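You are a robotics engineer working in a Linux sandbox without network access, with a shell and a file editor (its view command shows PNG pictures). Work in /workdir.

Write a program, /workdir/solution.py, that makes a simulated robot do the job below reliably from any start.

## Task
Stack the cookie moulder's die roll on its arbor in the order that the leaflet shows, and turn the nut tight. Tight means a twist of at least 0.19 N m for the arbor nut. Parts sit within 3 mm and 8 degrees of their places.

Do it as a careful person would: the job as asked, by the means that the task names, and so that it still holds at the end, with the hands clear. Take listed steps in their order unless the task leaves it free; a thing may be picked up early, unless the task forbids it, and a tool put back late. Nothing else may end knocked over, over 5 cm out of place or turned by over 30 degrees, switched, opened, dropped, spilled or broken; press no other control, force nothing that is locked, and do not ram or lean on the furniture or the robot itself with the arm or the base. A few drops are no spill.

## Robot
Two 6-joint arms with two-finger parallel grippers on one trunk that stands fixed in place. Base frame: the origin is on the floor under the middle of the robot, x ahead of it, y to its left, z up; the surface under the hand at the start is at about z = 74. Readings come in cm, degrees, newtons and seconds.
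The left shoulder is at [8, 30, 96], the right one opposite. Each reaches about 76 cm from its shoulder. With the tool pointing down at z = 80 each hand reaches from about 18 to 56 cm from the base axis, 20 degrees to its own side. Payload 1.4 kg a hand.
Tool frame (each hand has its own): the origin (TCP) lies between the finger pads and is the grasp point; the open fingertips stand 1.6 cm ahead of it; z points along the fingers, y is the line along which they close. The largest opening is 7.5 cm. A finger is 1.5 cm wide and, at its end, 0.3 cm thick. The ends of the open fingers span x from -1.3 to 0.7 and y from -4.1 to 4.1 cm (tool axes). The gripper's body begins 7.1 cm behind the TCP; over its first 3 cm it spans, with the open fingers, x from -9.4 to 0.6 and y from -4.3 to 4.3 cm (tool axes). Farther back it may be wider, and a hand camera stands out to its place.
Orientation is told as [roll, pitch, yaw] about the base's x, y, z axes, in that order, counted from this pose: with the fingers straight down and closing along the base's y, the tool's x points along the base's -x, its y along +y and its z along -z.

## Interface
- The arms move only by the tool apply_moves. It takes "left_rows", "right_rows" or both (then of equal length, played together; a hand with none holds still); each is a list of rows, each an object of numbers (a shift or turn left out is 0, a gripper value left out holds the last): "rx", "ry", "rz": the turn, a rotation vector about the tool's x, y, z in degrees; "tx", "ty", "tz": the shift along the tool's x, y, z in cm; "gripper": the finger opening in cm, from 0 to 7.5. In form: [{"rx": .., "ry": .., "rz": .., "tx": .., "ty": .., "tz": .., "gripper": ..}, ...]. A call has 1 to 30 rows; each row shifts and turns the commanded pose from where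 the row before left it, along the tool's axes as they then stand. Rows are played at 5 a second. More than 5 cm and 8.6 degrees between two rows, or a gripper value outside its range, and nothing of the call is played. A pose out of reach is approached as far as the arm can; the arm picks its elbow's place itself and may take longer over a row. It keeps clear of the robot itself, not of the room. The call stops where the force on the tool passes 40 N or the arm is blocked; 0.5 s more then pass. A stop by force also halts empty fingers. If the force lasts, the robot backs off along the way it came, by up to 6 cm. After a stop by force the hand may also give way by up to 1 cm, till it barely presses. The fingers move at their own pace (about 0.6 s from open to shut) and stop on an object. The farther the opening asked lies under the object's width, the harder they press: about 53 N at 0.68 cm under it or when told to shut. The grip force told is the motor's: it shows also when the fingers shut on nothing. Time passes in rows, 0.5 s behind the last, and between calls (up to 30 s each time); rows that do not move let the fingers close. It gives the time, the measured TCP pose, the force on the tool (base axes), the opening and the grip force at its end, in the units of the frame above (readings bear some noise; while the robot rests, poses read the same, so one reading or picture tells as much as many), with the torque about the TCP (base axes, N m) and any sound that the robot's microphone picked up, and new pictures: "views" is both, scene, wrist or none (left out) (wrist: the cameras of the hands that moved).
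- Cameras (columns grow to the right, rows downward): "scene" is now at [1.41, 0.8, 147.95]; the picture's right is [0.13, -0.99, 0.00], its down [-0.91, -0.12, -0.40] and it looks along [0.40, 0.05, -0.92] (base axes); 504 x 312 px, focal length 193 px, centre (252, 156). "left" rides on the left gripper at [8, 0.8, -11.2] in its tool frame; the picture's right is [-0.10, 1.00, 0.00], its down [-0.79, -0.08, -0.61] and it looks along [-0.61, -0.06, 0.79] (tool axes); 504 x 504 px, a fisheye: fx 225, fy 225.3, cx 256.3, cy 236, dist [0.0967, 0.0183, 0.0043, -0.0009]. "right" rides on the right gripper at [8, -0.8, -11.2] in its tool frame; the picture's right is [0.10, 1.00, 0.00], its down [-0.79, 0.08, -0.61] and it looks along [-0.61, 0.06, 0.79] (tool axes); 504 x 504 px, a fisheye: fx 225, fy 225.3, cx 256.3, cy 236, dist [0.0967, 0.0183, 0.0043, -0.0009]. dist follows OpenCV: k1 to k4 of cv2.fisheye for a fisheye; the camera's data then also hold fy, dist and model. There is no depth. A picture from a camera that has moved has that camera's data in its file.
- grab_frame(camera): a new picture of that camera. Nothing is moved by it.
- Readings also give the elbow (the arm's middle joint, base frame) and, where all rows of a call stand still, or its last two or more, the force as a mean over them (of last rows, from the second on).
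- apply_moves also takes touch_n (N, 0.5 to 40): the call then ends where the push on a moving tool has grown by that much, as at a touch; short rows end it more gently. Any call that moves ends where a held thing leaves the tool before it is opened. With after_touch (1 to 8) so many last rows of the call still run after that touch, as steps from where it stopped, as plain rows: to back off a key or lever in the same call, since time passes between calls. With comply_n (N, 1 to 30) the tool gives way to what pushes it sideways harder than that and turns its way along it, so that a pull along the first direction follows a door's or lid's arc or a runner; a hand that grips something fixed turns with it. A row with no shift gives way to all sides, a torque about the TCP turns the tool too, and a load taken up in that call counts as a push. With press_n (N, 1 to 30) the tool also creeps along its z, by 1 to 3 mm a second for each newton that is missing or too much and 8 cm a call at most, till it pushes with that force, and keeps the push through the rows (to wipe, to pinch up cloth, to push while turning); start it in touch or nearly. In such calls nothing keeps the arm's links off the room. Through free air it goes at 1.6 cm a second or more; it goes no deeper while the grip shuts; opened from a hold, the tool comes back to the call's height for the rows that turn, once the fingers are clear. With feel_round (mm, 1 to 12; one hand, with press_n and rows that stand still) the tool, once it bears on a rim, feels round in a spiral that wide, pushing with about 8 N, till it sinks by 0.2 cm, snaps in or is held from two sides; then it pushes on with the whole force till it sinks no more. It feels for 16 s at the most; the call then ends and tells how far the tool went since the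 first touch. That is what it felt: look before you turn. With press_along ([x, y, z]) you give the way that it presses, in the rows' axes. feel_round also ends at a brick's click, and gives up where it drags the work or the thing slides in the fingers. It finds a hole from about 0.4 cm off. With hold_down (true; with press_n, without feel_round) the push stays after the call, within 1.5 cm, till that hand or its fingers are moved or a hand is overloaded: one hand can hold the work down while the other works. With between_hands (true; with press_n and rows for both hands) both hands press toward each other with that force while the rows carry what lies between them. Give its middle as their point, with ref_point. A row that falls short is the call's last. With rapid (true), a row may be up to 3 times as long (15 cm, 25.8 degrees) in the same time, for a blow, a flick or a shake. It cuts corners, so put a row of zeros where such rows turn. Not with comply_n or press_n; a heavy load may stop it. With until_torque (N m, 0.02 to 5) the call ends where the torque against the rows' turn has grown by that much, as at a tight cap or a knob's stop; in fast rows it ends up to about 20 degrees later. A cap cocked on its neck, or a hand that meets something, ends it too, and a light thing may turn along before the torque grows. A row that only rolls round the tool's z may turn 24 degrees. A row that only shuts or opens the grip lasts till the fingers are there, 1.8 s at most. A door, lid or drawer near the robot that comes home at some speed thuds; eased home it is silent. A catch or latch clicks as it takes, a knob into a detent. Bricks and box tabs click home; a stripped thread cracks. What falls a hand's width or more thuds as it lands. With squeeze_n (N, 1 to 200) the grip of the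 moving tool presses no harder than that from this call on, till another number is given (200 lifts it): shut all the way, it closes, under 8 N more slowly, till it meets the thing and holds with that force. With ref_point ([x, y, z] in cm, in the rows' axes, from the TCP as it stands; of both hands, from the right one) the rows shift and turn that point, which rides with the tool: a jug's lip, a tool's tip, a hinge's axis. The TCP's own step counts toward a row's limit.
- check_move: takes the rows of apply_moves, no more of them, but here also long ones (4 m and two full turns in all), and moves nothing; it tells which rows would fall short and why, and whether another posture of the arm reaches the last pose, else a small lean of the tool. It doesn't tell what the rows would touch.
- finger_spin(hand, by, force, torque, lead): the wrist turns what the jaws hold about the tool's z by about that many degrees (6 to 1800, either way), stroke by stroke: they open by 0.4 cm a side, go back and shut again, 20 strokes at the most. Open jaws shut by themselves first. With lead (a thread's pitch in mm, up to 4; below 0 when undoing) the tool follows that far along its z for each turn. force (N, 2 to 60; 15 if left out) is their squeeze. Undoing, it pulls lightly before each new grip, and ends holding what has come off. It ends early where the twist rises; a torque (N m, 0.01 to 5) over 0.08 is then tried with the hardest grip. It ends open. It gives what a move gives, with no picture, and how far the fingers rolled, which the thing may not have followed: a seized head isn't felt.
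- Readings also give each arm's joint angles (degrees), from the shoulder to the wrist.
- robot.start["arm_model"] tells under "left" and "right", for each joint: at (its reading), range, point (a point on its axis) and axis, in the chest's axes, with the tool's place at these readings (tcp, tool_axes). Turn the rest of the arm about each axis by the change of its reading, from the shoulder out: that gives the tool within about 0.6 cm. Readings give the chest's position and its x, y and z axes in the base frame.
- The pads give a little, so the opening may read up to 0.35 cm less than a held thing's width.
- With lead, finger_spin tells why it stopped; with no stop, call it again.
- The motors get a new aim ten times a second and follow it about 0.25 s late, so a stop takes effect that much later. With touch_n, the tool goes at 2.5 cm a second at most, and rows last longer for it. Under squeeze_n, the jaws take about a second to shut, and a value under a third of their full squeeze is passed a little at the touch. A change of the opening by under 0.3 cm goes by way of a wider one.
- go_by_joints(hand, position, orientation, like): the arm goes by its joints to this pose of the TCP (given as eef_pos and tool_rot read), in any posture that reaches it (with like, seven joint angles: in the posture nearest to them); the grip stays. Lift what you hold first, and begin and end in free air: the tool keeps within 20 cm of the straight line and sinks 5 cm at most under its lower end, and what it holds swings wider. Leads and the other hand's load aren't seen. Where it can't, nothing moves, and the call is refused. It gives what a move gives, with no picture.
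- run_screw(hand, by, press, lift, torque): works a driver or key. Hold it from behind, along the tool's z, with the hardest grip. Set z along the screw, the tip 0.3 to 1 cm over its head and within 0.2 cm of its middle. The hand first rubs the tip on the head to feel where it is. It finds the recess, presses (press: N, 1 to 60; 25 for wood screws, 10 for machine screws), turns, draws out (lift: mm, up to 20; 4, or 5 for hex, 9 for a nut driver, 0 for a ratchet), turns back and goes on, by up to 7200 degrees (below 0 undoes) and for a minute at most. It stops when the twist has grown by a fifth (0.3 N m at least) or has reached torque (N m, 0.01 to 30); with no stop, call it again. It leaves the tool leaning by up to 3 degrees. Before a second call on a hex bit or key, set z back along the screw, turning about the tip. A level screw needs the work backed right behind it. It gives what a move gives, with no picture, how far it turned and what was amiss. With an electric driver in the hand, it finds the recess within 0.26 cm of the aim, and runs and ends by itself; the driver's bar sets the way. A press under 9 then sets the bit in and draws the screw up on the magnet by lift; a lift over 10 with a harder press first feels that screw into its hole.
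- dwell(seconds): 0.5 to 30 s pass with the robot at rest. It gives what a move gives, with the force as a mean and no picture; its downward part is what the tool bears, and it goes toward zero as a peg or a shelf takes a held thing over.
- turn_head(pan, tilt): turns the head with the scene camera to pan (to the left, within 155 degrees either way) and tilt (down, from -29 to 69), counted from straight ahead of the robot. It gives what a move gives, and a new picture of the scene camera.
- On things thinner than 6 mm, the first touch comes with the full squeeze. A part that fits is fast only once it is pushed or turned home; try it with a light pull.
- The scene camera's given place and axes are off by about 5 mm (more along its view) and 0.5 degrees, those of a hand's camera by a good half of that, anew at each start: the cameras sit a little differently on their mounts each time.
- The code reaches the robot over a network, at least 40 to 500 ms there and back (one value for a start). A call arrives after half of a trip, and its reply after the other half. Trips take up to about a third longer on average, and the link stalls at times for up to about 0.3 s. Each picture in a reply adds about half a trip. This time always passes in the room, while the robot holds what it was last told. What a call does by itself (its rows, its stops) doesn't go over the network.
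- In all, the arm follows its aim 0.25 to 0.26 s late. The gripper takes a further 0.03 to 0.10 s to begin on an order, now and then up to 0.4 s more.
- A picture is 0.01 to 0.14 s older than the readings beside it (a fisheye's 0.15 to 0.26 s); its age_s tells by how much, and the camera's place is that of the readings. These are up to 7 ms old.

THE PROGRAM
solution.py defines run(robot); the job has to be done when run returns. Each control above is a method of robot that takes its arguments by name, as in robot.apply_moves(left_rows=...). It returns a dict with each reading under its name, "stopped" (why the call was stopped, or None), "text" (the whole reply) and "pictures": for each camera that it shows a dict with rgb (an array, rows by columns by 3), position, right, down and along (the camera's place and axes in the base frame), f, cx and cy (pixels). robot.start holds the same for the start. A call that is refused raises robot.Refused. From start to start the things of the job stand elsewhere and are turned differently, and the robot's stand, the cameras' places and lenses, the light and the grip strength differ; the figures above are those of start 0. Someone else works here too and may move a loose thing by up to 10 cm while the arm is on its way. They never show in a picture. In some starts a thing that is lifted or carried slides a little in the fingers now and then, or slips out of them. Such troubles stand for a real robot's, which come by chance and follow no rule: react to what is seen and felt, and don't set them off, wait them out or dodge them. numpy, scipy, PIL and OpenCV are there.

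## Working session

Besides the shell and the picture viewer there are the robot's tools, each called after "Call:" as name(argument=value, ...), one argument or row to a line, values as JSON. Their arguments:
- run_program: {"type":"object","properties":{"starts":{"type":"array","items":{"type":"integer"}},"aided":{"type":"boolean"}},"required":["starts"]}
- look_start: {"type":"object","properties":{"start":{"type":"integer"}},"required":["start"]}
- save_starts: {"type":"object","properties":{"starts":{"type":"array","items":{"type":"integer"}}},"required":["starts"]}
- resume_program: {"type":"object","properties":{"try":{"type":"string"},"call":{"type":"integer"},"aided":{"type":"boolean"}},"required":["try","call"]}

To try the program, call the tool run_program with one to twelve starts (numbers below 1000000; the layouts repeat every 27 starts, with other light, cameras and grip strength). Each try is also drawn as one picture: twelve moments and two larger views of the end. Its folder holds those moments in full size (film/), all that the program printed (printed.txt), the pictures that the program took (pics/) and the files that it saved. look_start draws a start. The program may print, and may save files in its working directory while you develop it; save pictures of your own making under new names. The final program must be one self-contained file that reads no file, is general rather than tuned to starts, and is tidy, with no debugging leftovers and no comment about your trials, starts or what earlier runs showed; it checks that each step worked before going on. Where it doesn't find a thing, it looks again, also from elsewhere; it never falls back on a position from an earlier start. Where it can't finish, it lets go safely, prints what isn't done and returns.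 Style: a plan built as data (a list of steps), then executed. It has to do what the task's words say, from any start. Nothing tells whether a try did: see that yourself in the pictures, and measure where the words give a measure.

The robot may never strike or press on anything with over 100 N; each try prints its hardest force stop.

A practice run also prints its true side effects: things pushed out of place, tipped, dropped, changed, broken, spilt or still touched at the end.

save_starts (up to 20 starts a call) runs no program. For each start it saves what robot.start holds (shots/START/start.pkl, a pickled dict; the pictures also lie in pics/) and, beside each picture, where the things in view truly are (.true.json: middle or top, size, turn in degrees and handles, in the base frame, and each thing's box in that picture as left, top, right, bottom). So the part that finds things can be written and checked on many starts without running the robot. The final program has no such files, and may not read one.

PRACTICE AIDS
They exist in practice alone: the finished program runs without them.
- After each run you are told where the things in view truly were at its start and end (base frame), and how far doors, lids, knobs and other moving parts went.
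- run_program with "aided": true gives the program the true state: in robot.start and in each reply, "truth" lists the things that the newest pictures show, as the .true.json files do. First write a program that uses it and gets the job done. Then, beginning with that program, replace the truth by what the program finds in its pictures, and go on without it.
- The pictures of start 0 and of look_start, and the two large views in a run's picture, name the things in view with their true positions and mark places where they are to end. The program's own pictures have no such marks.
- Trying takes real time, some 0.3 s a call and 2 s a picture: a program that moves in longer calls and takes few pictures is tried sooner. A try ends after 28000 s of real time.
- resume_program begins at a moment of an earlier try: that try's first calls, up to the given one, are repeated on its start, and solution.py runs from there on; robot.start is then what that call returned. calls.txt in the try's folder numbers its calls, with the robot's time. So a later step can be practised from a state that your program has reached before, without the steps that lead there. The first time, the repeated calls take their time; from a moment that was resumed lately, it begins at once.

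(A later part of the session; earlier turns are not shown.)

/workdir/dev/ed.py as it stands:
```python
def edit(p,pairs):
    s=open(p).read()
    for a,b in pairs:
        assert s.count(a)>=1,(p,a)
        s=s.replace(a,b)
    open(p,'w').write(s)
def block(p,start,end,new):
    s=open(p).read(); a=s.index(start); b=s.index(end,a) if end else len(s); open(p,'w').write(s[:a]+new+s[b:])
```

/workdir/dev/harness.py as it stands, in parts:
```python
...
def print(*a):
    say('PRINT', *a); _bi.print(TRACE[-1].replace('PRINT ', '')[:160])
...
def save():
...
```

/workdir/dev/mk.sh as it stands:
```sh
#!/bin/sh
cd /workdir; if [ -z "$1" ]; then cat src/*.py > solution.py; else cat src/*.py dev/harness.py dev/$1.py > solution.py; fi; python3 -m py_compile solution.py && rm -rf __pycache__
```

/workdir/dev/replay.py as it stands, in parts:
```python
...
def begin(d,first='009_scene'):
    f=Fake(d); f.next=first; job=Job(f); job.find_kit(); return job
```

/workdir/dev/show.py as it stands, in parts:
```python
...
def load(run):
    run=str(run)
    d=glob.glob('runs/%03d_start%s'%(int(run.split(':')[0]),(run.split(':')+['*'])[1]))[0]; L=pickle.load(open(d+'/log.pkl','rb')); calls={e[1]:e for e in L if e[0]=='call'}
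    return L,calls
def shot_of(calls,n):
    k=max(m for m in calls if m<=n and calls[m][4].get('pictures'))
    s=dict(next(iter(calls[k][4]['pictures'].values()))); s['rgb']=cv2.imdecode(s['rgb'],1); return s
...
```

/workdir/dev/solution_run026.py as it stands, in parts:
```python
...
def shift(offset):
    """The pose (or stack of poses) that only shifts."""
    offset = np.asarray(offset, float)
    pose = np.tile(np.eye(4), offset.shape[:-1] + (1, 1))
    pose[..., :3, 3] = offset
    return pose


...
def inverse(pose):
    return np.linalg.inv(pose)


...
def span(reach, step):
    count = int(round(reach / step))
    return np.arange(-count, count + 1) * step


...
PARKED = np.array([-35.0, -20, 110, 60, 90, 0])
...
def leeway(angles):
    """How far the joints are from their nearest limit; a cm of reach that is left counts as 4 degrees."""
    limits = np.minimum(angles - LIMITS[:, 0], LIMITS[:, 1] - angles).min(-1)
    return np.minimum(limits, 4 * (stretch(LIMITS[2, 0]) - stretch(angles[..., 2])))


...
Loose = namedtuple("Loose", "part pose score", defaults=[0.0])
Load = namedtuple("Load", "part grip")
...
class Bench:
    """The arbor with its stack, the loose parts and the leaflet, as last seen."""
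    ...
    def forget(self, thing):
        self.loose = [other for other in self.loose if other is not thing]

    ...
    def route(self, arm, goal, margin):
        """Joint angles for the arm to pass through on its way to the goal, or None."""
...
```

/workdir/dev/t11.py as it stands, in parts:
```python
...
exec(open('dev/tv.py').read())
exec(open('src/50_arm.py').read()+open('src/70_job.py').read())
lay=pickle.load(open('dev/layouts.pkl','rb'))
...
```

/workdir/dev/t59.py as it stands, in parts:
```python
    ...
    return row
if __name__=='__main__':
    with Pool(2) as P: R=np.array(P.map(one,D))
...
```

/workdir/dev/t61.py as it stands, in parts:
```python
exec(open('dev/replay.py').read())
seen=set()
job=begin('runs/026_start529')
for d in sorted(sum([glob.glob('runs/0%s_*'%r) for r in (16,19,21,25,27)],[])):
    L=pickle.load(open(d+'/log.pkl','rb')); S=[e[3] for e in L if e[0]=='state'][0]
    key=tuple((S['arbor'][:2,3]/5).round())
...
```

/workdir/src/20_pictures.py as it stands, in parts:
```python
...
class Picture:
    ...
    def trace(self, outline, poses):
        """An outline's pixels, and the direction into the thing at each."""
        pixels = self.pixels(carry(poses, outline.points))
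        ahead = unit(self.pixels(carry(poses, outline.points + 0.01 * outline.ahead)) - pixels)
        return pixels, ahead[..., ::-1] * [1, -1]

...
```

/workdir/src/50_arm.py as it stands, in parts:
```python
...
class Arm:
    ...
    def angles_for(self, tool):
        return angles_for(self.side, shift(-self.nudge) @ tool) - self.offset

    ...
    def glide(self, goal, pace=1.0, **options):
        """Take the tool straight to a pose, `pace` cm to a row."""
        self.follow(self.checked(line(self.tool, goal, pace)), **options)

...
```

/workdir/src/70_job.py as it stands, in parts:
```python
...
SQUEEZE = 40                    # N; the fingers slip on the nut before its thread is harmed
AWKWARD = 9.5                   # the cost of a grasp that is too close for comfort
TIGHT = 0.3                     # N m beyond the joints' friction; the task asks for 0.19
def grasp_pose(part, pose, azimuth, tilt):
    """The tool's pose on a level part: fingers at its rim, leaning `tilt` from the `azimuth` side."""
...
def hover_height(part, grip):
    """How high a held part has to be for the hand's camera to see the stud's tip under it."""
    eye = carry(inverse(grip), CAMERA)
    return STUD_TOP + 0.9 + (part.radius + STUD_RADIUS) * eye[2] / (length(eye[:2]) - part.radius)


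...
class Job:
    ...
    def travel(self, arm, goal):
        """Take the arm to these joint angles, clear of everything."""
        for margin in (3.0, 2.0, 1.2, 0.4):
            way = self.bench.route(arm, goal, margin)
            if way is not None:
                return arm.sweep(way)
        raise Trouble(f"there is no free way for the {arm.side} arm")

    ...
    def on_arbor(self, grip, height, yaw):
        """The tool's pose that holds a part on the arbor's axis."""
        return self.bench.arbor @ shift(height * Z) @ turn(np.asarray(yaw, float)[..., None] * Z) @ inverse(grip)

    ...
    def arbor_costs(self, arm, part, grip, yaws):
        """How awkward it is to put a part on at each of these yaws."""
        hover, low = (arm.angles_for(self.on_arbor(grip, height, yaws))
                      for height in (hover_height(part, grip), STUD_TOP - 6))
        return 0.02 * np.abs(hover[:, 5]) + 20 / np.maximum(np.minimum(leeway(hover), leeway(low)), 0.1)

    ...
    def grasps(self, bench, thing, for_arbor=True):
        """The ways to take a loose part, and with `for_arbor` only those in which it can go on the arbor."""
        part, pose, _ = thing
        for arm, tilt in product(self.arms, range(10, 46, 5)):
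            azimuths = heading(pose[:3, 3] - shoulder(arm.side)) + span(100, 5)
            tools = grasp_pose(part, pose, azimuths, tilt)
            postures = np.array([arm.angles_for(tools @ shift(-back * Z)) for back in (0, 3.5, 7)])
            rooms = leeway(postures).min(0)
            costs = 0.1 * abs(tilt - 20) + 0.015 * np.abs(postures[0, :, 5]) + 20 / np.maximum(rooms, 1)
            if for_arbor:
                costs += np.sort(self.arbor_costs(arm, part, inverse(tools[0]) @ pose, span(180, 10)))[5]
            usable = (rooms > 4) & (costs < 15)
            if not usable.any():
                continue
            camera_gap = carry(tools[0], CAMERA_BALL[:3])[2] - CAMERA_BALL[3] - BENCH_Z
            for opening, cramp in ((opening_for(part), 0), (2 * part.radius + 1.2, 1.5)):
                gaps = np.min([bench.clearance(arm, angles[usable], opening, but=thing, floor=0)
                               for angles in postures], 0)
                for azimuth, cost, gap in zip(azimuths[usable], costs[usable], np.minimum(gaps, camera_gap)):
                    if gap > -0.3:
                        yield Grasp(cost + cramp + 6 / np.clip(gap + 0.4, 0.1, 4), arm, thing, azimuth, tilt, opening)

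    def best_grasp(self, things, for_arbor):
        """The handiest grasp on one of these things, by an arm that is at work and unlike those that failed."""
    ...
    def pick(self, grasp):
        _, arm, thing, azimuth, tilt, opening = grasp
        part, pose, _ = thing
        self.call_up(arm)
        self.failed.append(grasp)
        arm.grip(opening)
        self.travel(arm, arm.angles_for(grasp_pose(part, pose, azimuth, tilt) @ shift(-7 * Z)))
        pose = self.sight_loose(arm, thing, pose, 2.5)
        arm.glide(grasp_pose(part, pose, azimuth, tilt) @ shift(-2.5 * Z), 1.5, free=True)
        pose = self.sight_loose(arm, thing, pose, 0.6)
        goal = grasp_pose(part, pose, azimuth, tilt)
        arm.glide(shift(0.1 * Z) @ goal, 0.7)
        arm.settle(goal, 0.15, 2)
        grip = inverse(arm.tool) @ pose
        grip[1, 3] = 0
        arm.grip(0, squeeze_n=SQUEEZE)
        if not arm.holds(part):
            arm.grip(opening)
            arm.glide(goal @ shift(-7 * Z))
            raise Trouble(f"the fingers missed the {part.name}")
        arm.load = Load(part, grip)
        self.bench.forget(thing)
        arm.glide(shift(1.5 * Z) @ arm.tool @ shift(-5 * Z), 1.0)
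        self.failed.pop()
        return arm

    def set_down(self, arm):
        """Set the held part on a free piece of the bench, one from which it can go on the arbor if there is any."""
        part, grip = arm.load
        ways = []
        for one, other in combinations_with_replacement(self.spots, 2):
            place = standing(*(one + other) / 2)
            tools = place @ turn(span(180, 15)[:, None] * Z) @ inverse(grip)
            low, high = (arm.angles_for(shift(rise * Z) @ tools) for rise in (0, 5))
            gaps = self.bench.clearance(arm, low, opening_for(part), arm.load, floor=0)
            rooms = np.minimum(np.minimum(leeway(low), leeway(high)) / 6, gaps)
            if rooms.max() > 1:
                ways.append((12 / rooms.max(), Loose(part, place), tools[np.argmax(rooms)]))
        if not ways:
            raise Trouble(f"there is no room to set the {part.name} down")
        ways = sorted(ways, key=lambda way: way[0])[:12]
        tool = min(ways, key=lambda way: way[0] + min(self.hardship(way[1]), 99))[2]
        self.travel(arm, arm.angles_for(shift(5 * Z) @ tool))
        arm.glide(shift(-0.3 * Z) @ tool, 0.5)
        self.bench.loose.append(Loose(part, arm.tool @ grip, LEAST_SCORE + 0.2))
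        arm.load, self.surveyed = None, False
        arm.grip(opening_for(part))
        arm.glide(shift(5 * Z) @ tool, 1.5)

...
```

View /workdir/runs/029_start582/film.png

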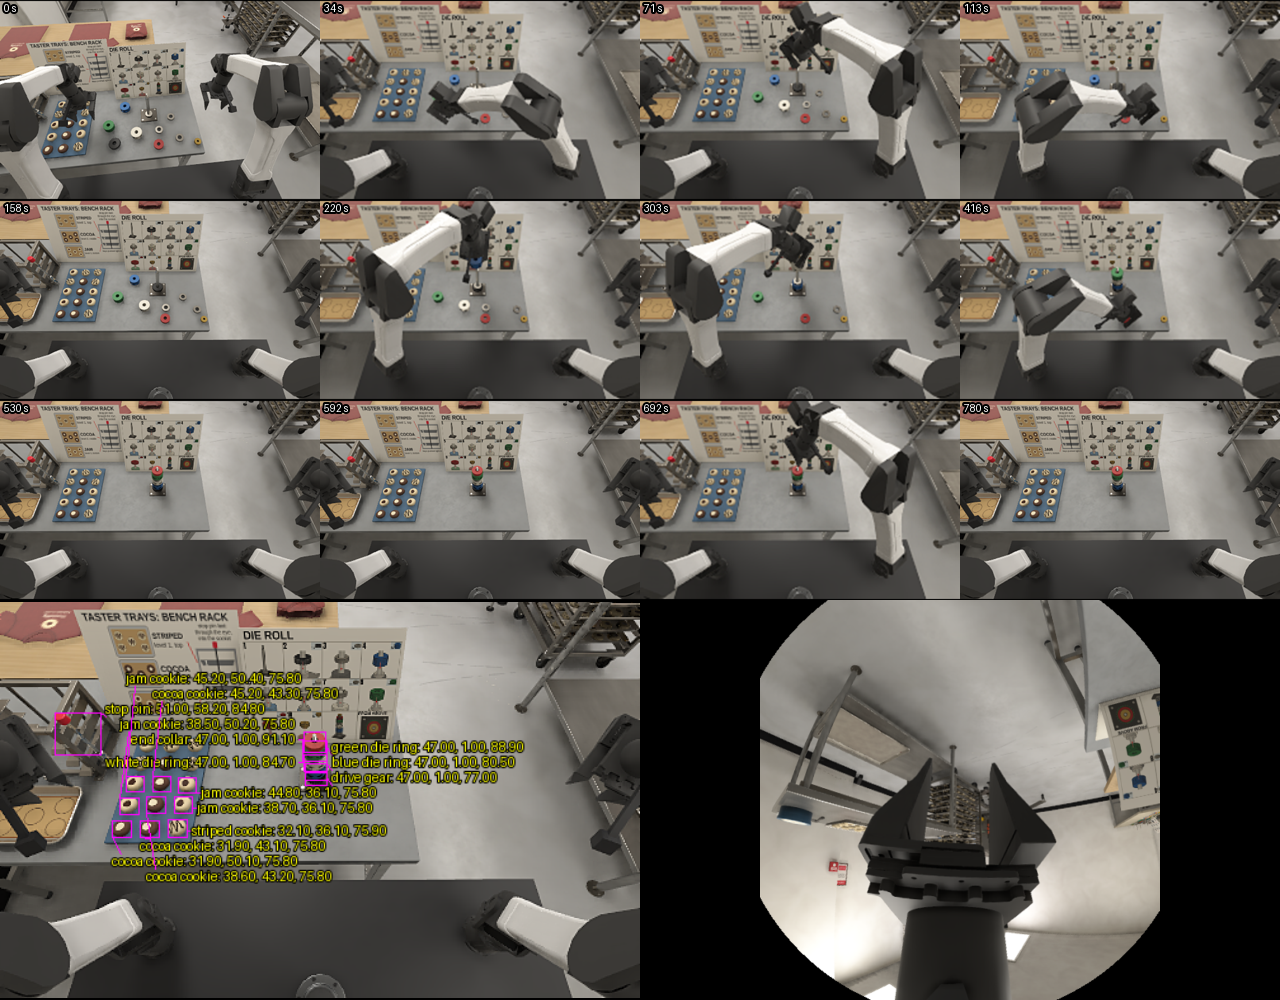

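```bash
cd /workdir && grep -n "BASE_CORNER\|TRUNK_RADIUS" src/30*.py; cat > dev/t62.py <<'E'
exec(open('dev/show.py').read().split("if __name"+"__")[0])
L,C=load('29:582'); a=shot_of(C,282)['rgb']
L,C=load('21:422'); n=[n for n,e in C.items() if e[2]=='turn_head'][-1]; b=shot_of(C,n)['rgb']
Image.fromarray(cv2.resize(np.hstack([a[:,130:440],b[:,130:440]]),None,fx=2.1,fy=2.1,interpolation=cv2.INTER_CUBIC)).save('v/a.png')
E
python3 dev/t62.py; grep -h -B2 "NOTE stopped in row.*left the tool" runs/01[469]_*/trace.txt runs/02[1579]_*/trace.txt | grep -c "left the tool"
python3 - <<'E'
import glob,re
for f in sorted(glob.glob('runs/0[12]*/trace.txt')):
    T=open(f).read().splitlines()
    for i,l in enumerate(T):
        if ' PICK ' in l: pk=l.split('PICK ')[1]
        if 'NOTE stopped' in l and 'left the tool' in l:
            name=pk.split(' [')[0]; xy=[float(v) for v in re.search(r'\[([^\]]*)\]',pk)[1].split()]
            nxt=next((m for m in T[i:] if 'SURVEY' in m),'')
            c=[[float(v) for v in q.split()] for q in re.findall(name[:5]+r' +\d\.\d\d \[([^\]]*)\]',nxt)]
            d=min([(round(((a-xy[0])**2+(b-xy[1])**2)**.5,1),round(a-xy[0],1)) for a,b in c],default=None)
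            print(f[5:17],name[:9],'thud' if 'thud' in l else '',d,end=' | ')
E
```

```text
9:TRUNK_RADIUS = 9.0
10:BASE_CORNER = (15.0, 85.0)      # x and z of the front edge of the robot's base
17
012_start0/t blue die   (1.0, -0.5) | 012_start0/t spacer thud (7.9, 1.1) | 016_start128 end colla  (2.4, -0.0) | 016_start134 green die  (1.2, -1.2) | 019_start279 blue die   (1.4, -0.6) | 020_start311 spacer  (2.3, -0.6) | 020_start315 spacer  (17.8, -1.9) | 021_start418 arbor nut  (0.9, -0.8) | 021_start422 spacer  (1.6, -1.5) | 021_start422 arbor nut thud None | 025_start441 blue die   (1.0, -0.5) | 025_start441 arbor nut  (0.9, -0.8) | 025_start444 white die  (6.4, -3.8) | 025_start450 white die  (2.0, -1.5) | 027_start517 blue die   (3.3, -2.2) | 029_start570 drive gea  (1.1, -1.0) | 029_start570 green die  (1.5, -1.5) | 029_start574 white die  (2.0, -1.5) | 029_start582 spacer  (2.9, -2.4) | 029_start582 spacer  (1.8, -1.7) | 029_start582 arbor nut thud None | 
```

View /workdir/v/a.png

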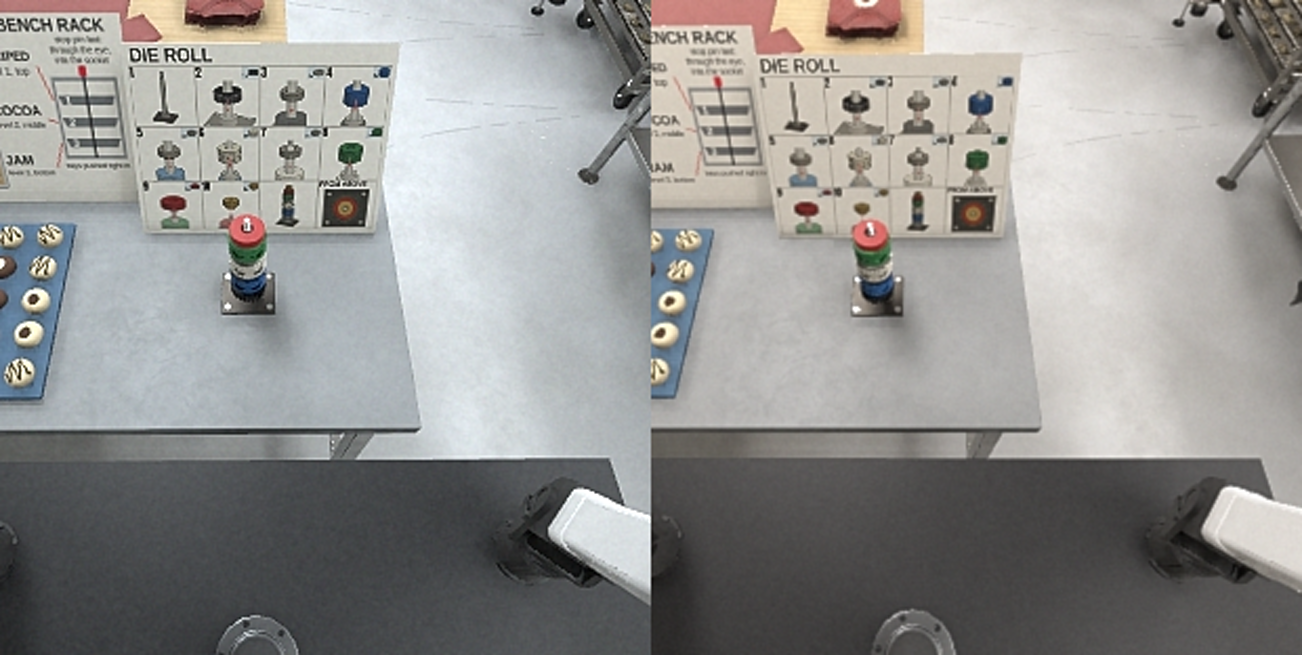

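```bash
cd /workdir && cp -r src src_run029 && python3 - <<'E'
import sys; sys.path.insert(0,'dev')
from ed import edit
edit('src/70_job.py',[
('''AWKWARD = 9.5 ''','''LIFT = 5.5                      # a part goes straight up by so much, clear of its neighbours
AWKWARD = 9.5 '''),
('''            postures = np.array([arm.angles_for(tools @ shift(-back * Z)) for back in (0, 3.5, 7)])
            rooms = leeway(postures).min(0)
''','''            postures = np.array([arm.angles_for(tools @ shift(-back * Z)) for back in (0, 3.5, 7)])
            rooms = np.minimum(leeway(postures).min(0), leeway(arm.angles_for(shift(LIFT * Z) @ tools)))
'''),
('arm.glide(shift(1.5 * Z) @ arm.tool @ shift(-5 * Z), 1.0)','arm.glide(shift(LIFT * Z) @ arm.tool)'),
('for rise in (0, 5))','for rise in (0, LIFT))'),
('self.travel(arm, arm.angles_for(shift(5 * Z) @ tool))','self.travel(arm, arm.angles_for(shift(LIFT * Z) @ tool))'),
('arm.glide(shift(5 * Z) @ tool, 1.5)','arm.glide(shift(LIFT * Z) @ tool, 1.5)'),
])
E
cat > dev/t63.py <<'E'
exec(open('dev/replay.py').read())
from multiprocessing import Pool
job=begin('runs/026_start529')
for a in job.arms: a.angles=PARKED
def one(d):
    global LIFT
    L=pickle.load(open(d+'/log.pkl','rb')); out=[]
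    for S in [e[3] for e in L if e[0]=='state' and 4<=e[2]<=12]:
        job.bench=Bench(S['arbor'],S['leaflet'],[PARTS[n] for n in S['stack']]); job.bench.loose=[Loose(PARTS[n],*T) for n,*T in S['loose']]; job.order=[PARTS[n] for n in S['order']]
        if len(S['stack'])>8: continue
        things=[t for t in job.bench.loose if t.part is job.order[len(S['stack'])]]; r=[]
        for LIFT in (0,5.5):
            g=job.best_grasp(things,True); r.append(g.cost if g else 99)
        ok=1
        if g:
            arm=g.arm; part=g.thing.part; T=grasp_pose(part,g.thing.pose,g.azimuth,g.tilt); grip=inverse(T)@g.thing.pose
            arm.angles,arm.opening,arm.load=arm.angles_for(shift(5*Z)@T),2*part.radius,Load(part,grip); job.bench.forget(g.thing)
            yaws = np.arange(30, 360, 60) if part.hexed else span(180, 5)
            goal=arm.angles_for(job.on_arbor(grip,hover_height(part,grip),yaws[np.argmin(job.arbor_costs(arm,part,grip,yaws))]))
            ok=next((m for m in (3,2,1.2,.4) if job.bench.route(arm,goal,m) is not None),0)
            arm.angles,arm.load=PARKED,None
        out.append((r[0],r[1],ok,d[5:],len(S['stack'])))
    return out
if __name__=='__main__':
    ds={int(d.split('start')[1])%27:d for d in sorted(sum([glob.glob('runs/0%s_*'%r) for r in (14,16,19,21,25,27,29)],[]))}
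    with Pool(2) as P: R=sum(P.map(one,ds.values()),[])
    a=np.array([r[:3] for r in R]); print(len(ds),len(R),'cost up mean %.2f'%(a[:,1]-a[:,0]).mean(),np.unique(a[:,2],return_counts=True))
    for r in sorted(R,key=lambda r:r[0]-r[1])[:5]: print('%.1f %.1f'%r[:2],r[2:])
E
time python3 dev/t63.py
```

```text
26 258 cost up mean 0.03 (array([1., 3.]), array([ 19, 239]))
6.3 6.7 (3, '021_start429', 2)
6.2 6.6 (3, '021_start405', 6)
6.7 7.0 (3, '016_start128', 2)
7.0 7.4 (3, '027_start529', 3)
7.6 7.9 (3, '021_start405', 8)
real	1m19.388s
user	2m30.404s
sys	0m0.505s
```

```bash
cd /workdir && diff -r src_run025 src | grep '^[<>]' | cut -c1-130; dev/mk.sh && cp solution.py dev/solution_run030.py && awk 'length>120' solution.py | wc -l && grep -cE "open\(|pickle|harness|truth|imwrite|TODO|INJECT" solution.py
```

```text
< def part_outline(part, eye, turned=True):
<     """A part's edges; with `turned` false, only what doesn't depend on how it is turned."""
> def part_outline(part, eye, turned=True, wall=1.0):
>     """A part's edges, those of its wall weighted by `wall`; with `turned` false, only what is alike at any turn."""
<         return joined([bore, teeth, flanks(part.radius, 0, part.height, eye, 4)])
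>         return joined([bore, teeth, flanks(part.radius, 0, part.height, eye, 4, wall)])
<                    facing(circle(part.radius, part.under, 28, 0, 0.4), eye),
<                    flanks(part.radius, part.under, part.height, eye, 3, 0.5)])
>                    facing(circle(part.radius, part.under, 28, 0, 0.4 * wall), eye),
>                    flanks(part.radius, part.under, part.height, eye, 3, 0.5 * wall)])
< def fit_part(picture, part, expected, offsets, unlikely, doubt):
> def fit_part(picture, part, expected, offsets, unlikely, doubt, wall=1.0):
<         return part_outline(part, eye, turned=False)
>         return part_outline(part, eye, False, wall)
<     return picture.fit(lambda eye: part_outline(part, eye), fit.pose @ shifts[nudge] @ spins[spin],
>     return picture.fit(lambda eye: part_outline(part, eye, True, wall), fit.pose @ shifts[nudge] @ spins[spin],
<     return fit_part(picture, part, expected, shift(moves), 0.05 * (length(moves) / reach) ** 2, (0.7, 0.7, 1, 2, 2, 1))
>     unlikely = 0.05 * (length(moves) / reach) ** 2
>     return fit_part(picture, part, expected, shift(moves), unlikely, (0.7, 0.7, 1, 2, 2, 1), wall=2.5)
<         self.robot, self.side, self.load = robot, side, None
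>         self.robot, self.side, self.load, self.shut = robot, side, None, False
>         if "gripper" in rows[0]:
>             self.shut = rows[0]["gripper"] == 0
> LIFT = 5.5                      # a part goes straight up by so much, clear of its neighbours
<         if not arm.sighted and self.lookout(arm, 0) is not None:
<             self.view_arbor(arm, 0)
>         if not arm.sighted and self.lookout(arm, 0) is not None and not any(self.hand_views([arm])):
>             raise Unseen("the arbor is not to be made out from any side")
<     def view_arbor(self, arm, aside):
<         self.travel(arm, self.lookout(arm, aside))
<         return self.sight_arbor(arm, arm.look())
< 
<     def hand_views(self):
>     def hand_views(self, arms):
<         for arm in sorted(self.arms, key=lambda arm: length(arm.tool[:3, 3] - self.bench.arbor[:3, 3])):
<             for aside in (0, 12, -12):
<                 if self.lookout(arm, aside) is not None:
>         for arm in sorted(arms, key=lambda arm: length(arm.tool[:3, 3] - self.bench.arbor[:3, 3])):
>             for aside in (0, 9, -9):
>                 angles = self.lookout(arm, aside)
>                 if angles is not None:
>                     self.travel(arm, angles)
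<                         yield self.view_arbor(arm, aside)
>                         yield self.sight_arbor(arm, arm.look())
<         for views, picture in enumerate(chain([self.head_view(self.pan)], self.hand_views()), 1):
>         for views, picture in enumerate(chain([self.head_view(self.pan)], self.hand_views(self.arms)), 1):
<             rooms = leeway(postures).min(0)
>             rooms = np.minimum(leeway(postures).min(0), leeway(arm.angles_for(shift(LIFT * Z) @ tools)))
>             arm.grip(opening)
>             arm.glide(goal @ shift(-7 * Z))
<         arm.glide(shift(1.5 * Z) @ arm.tool @ shift(-5 * Z), 1.0)
>         arm.glide(shift(LIFT * Z) @ arm.tool)
<             low, high = (arm.angles_for(shift(rise * Z) @ tools) for rise in (0, 5))
>             low, high = (arm.angles_for(shift(rise * Z) @ tools) for rise in (0, LIFT))
<         self.travel(arm, arm.angles_for(shift(5 * Z) @ tool))
>         self.travel(arm, arm.angles_for(shift(LIFT * Z) @ tool))
<         arm.glide(shift(5 * Z) @ tool, 1.5)
>         arm.glide(shift(LIFT * Z) @ tool, 1.5)
<         pictures = self.hand_views()
>         pictures = self.hand_views(self.arms)
<             arm.grip(max(arm.opening + 1.5, NUT_OPENING))
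>             if arm.shut:
>                 arm.grip(max(arm.opening + 1.5, NUT_OPENING))
0
0
```

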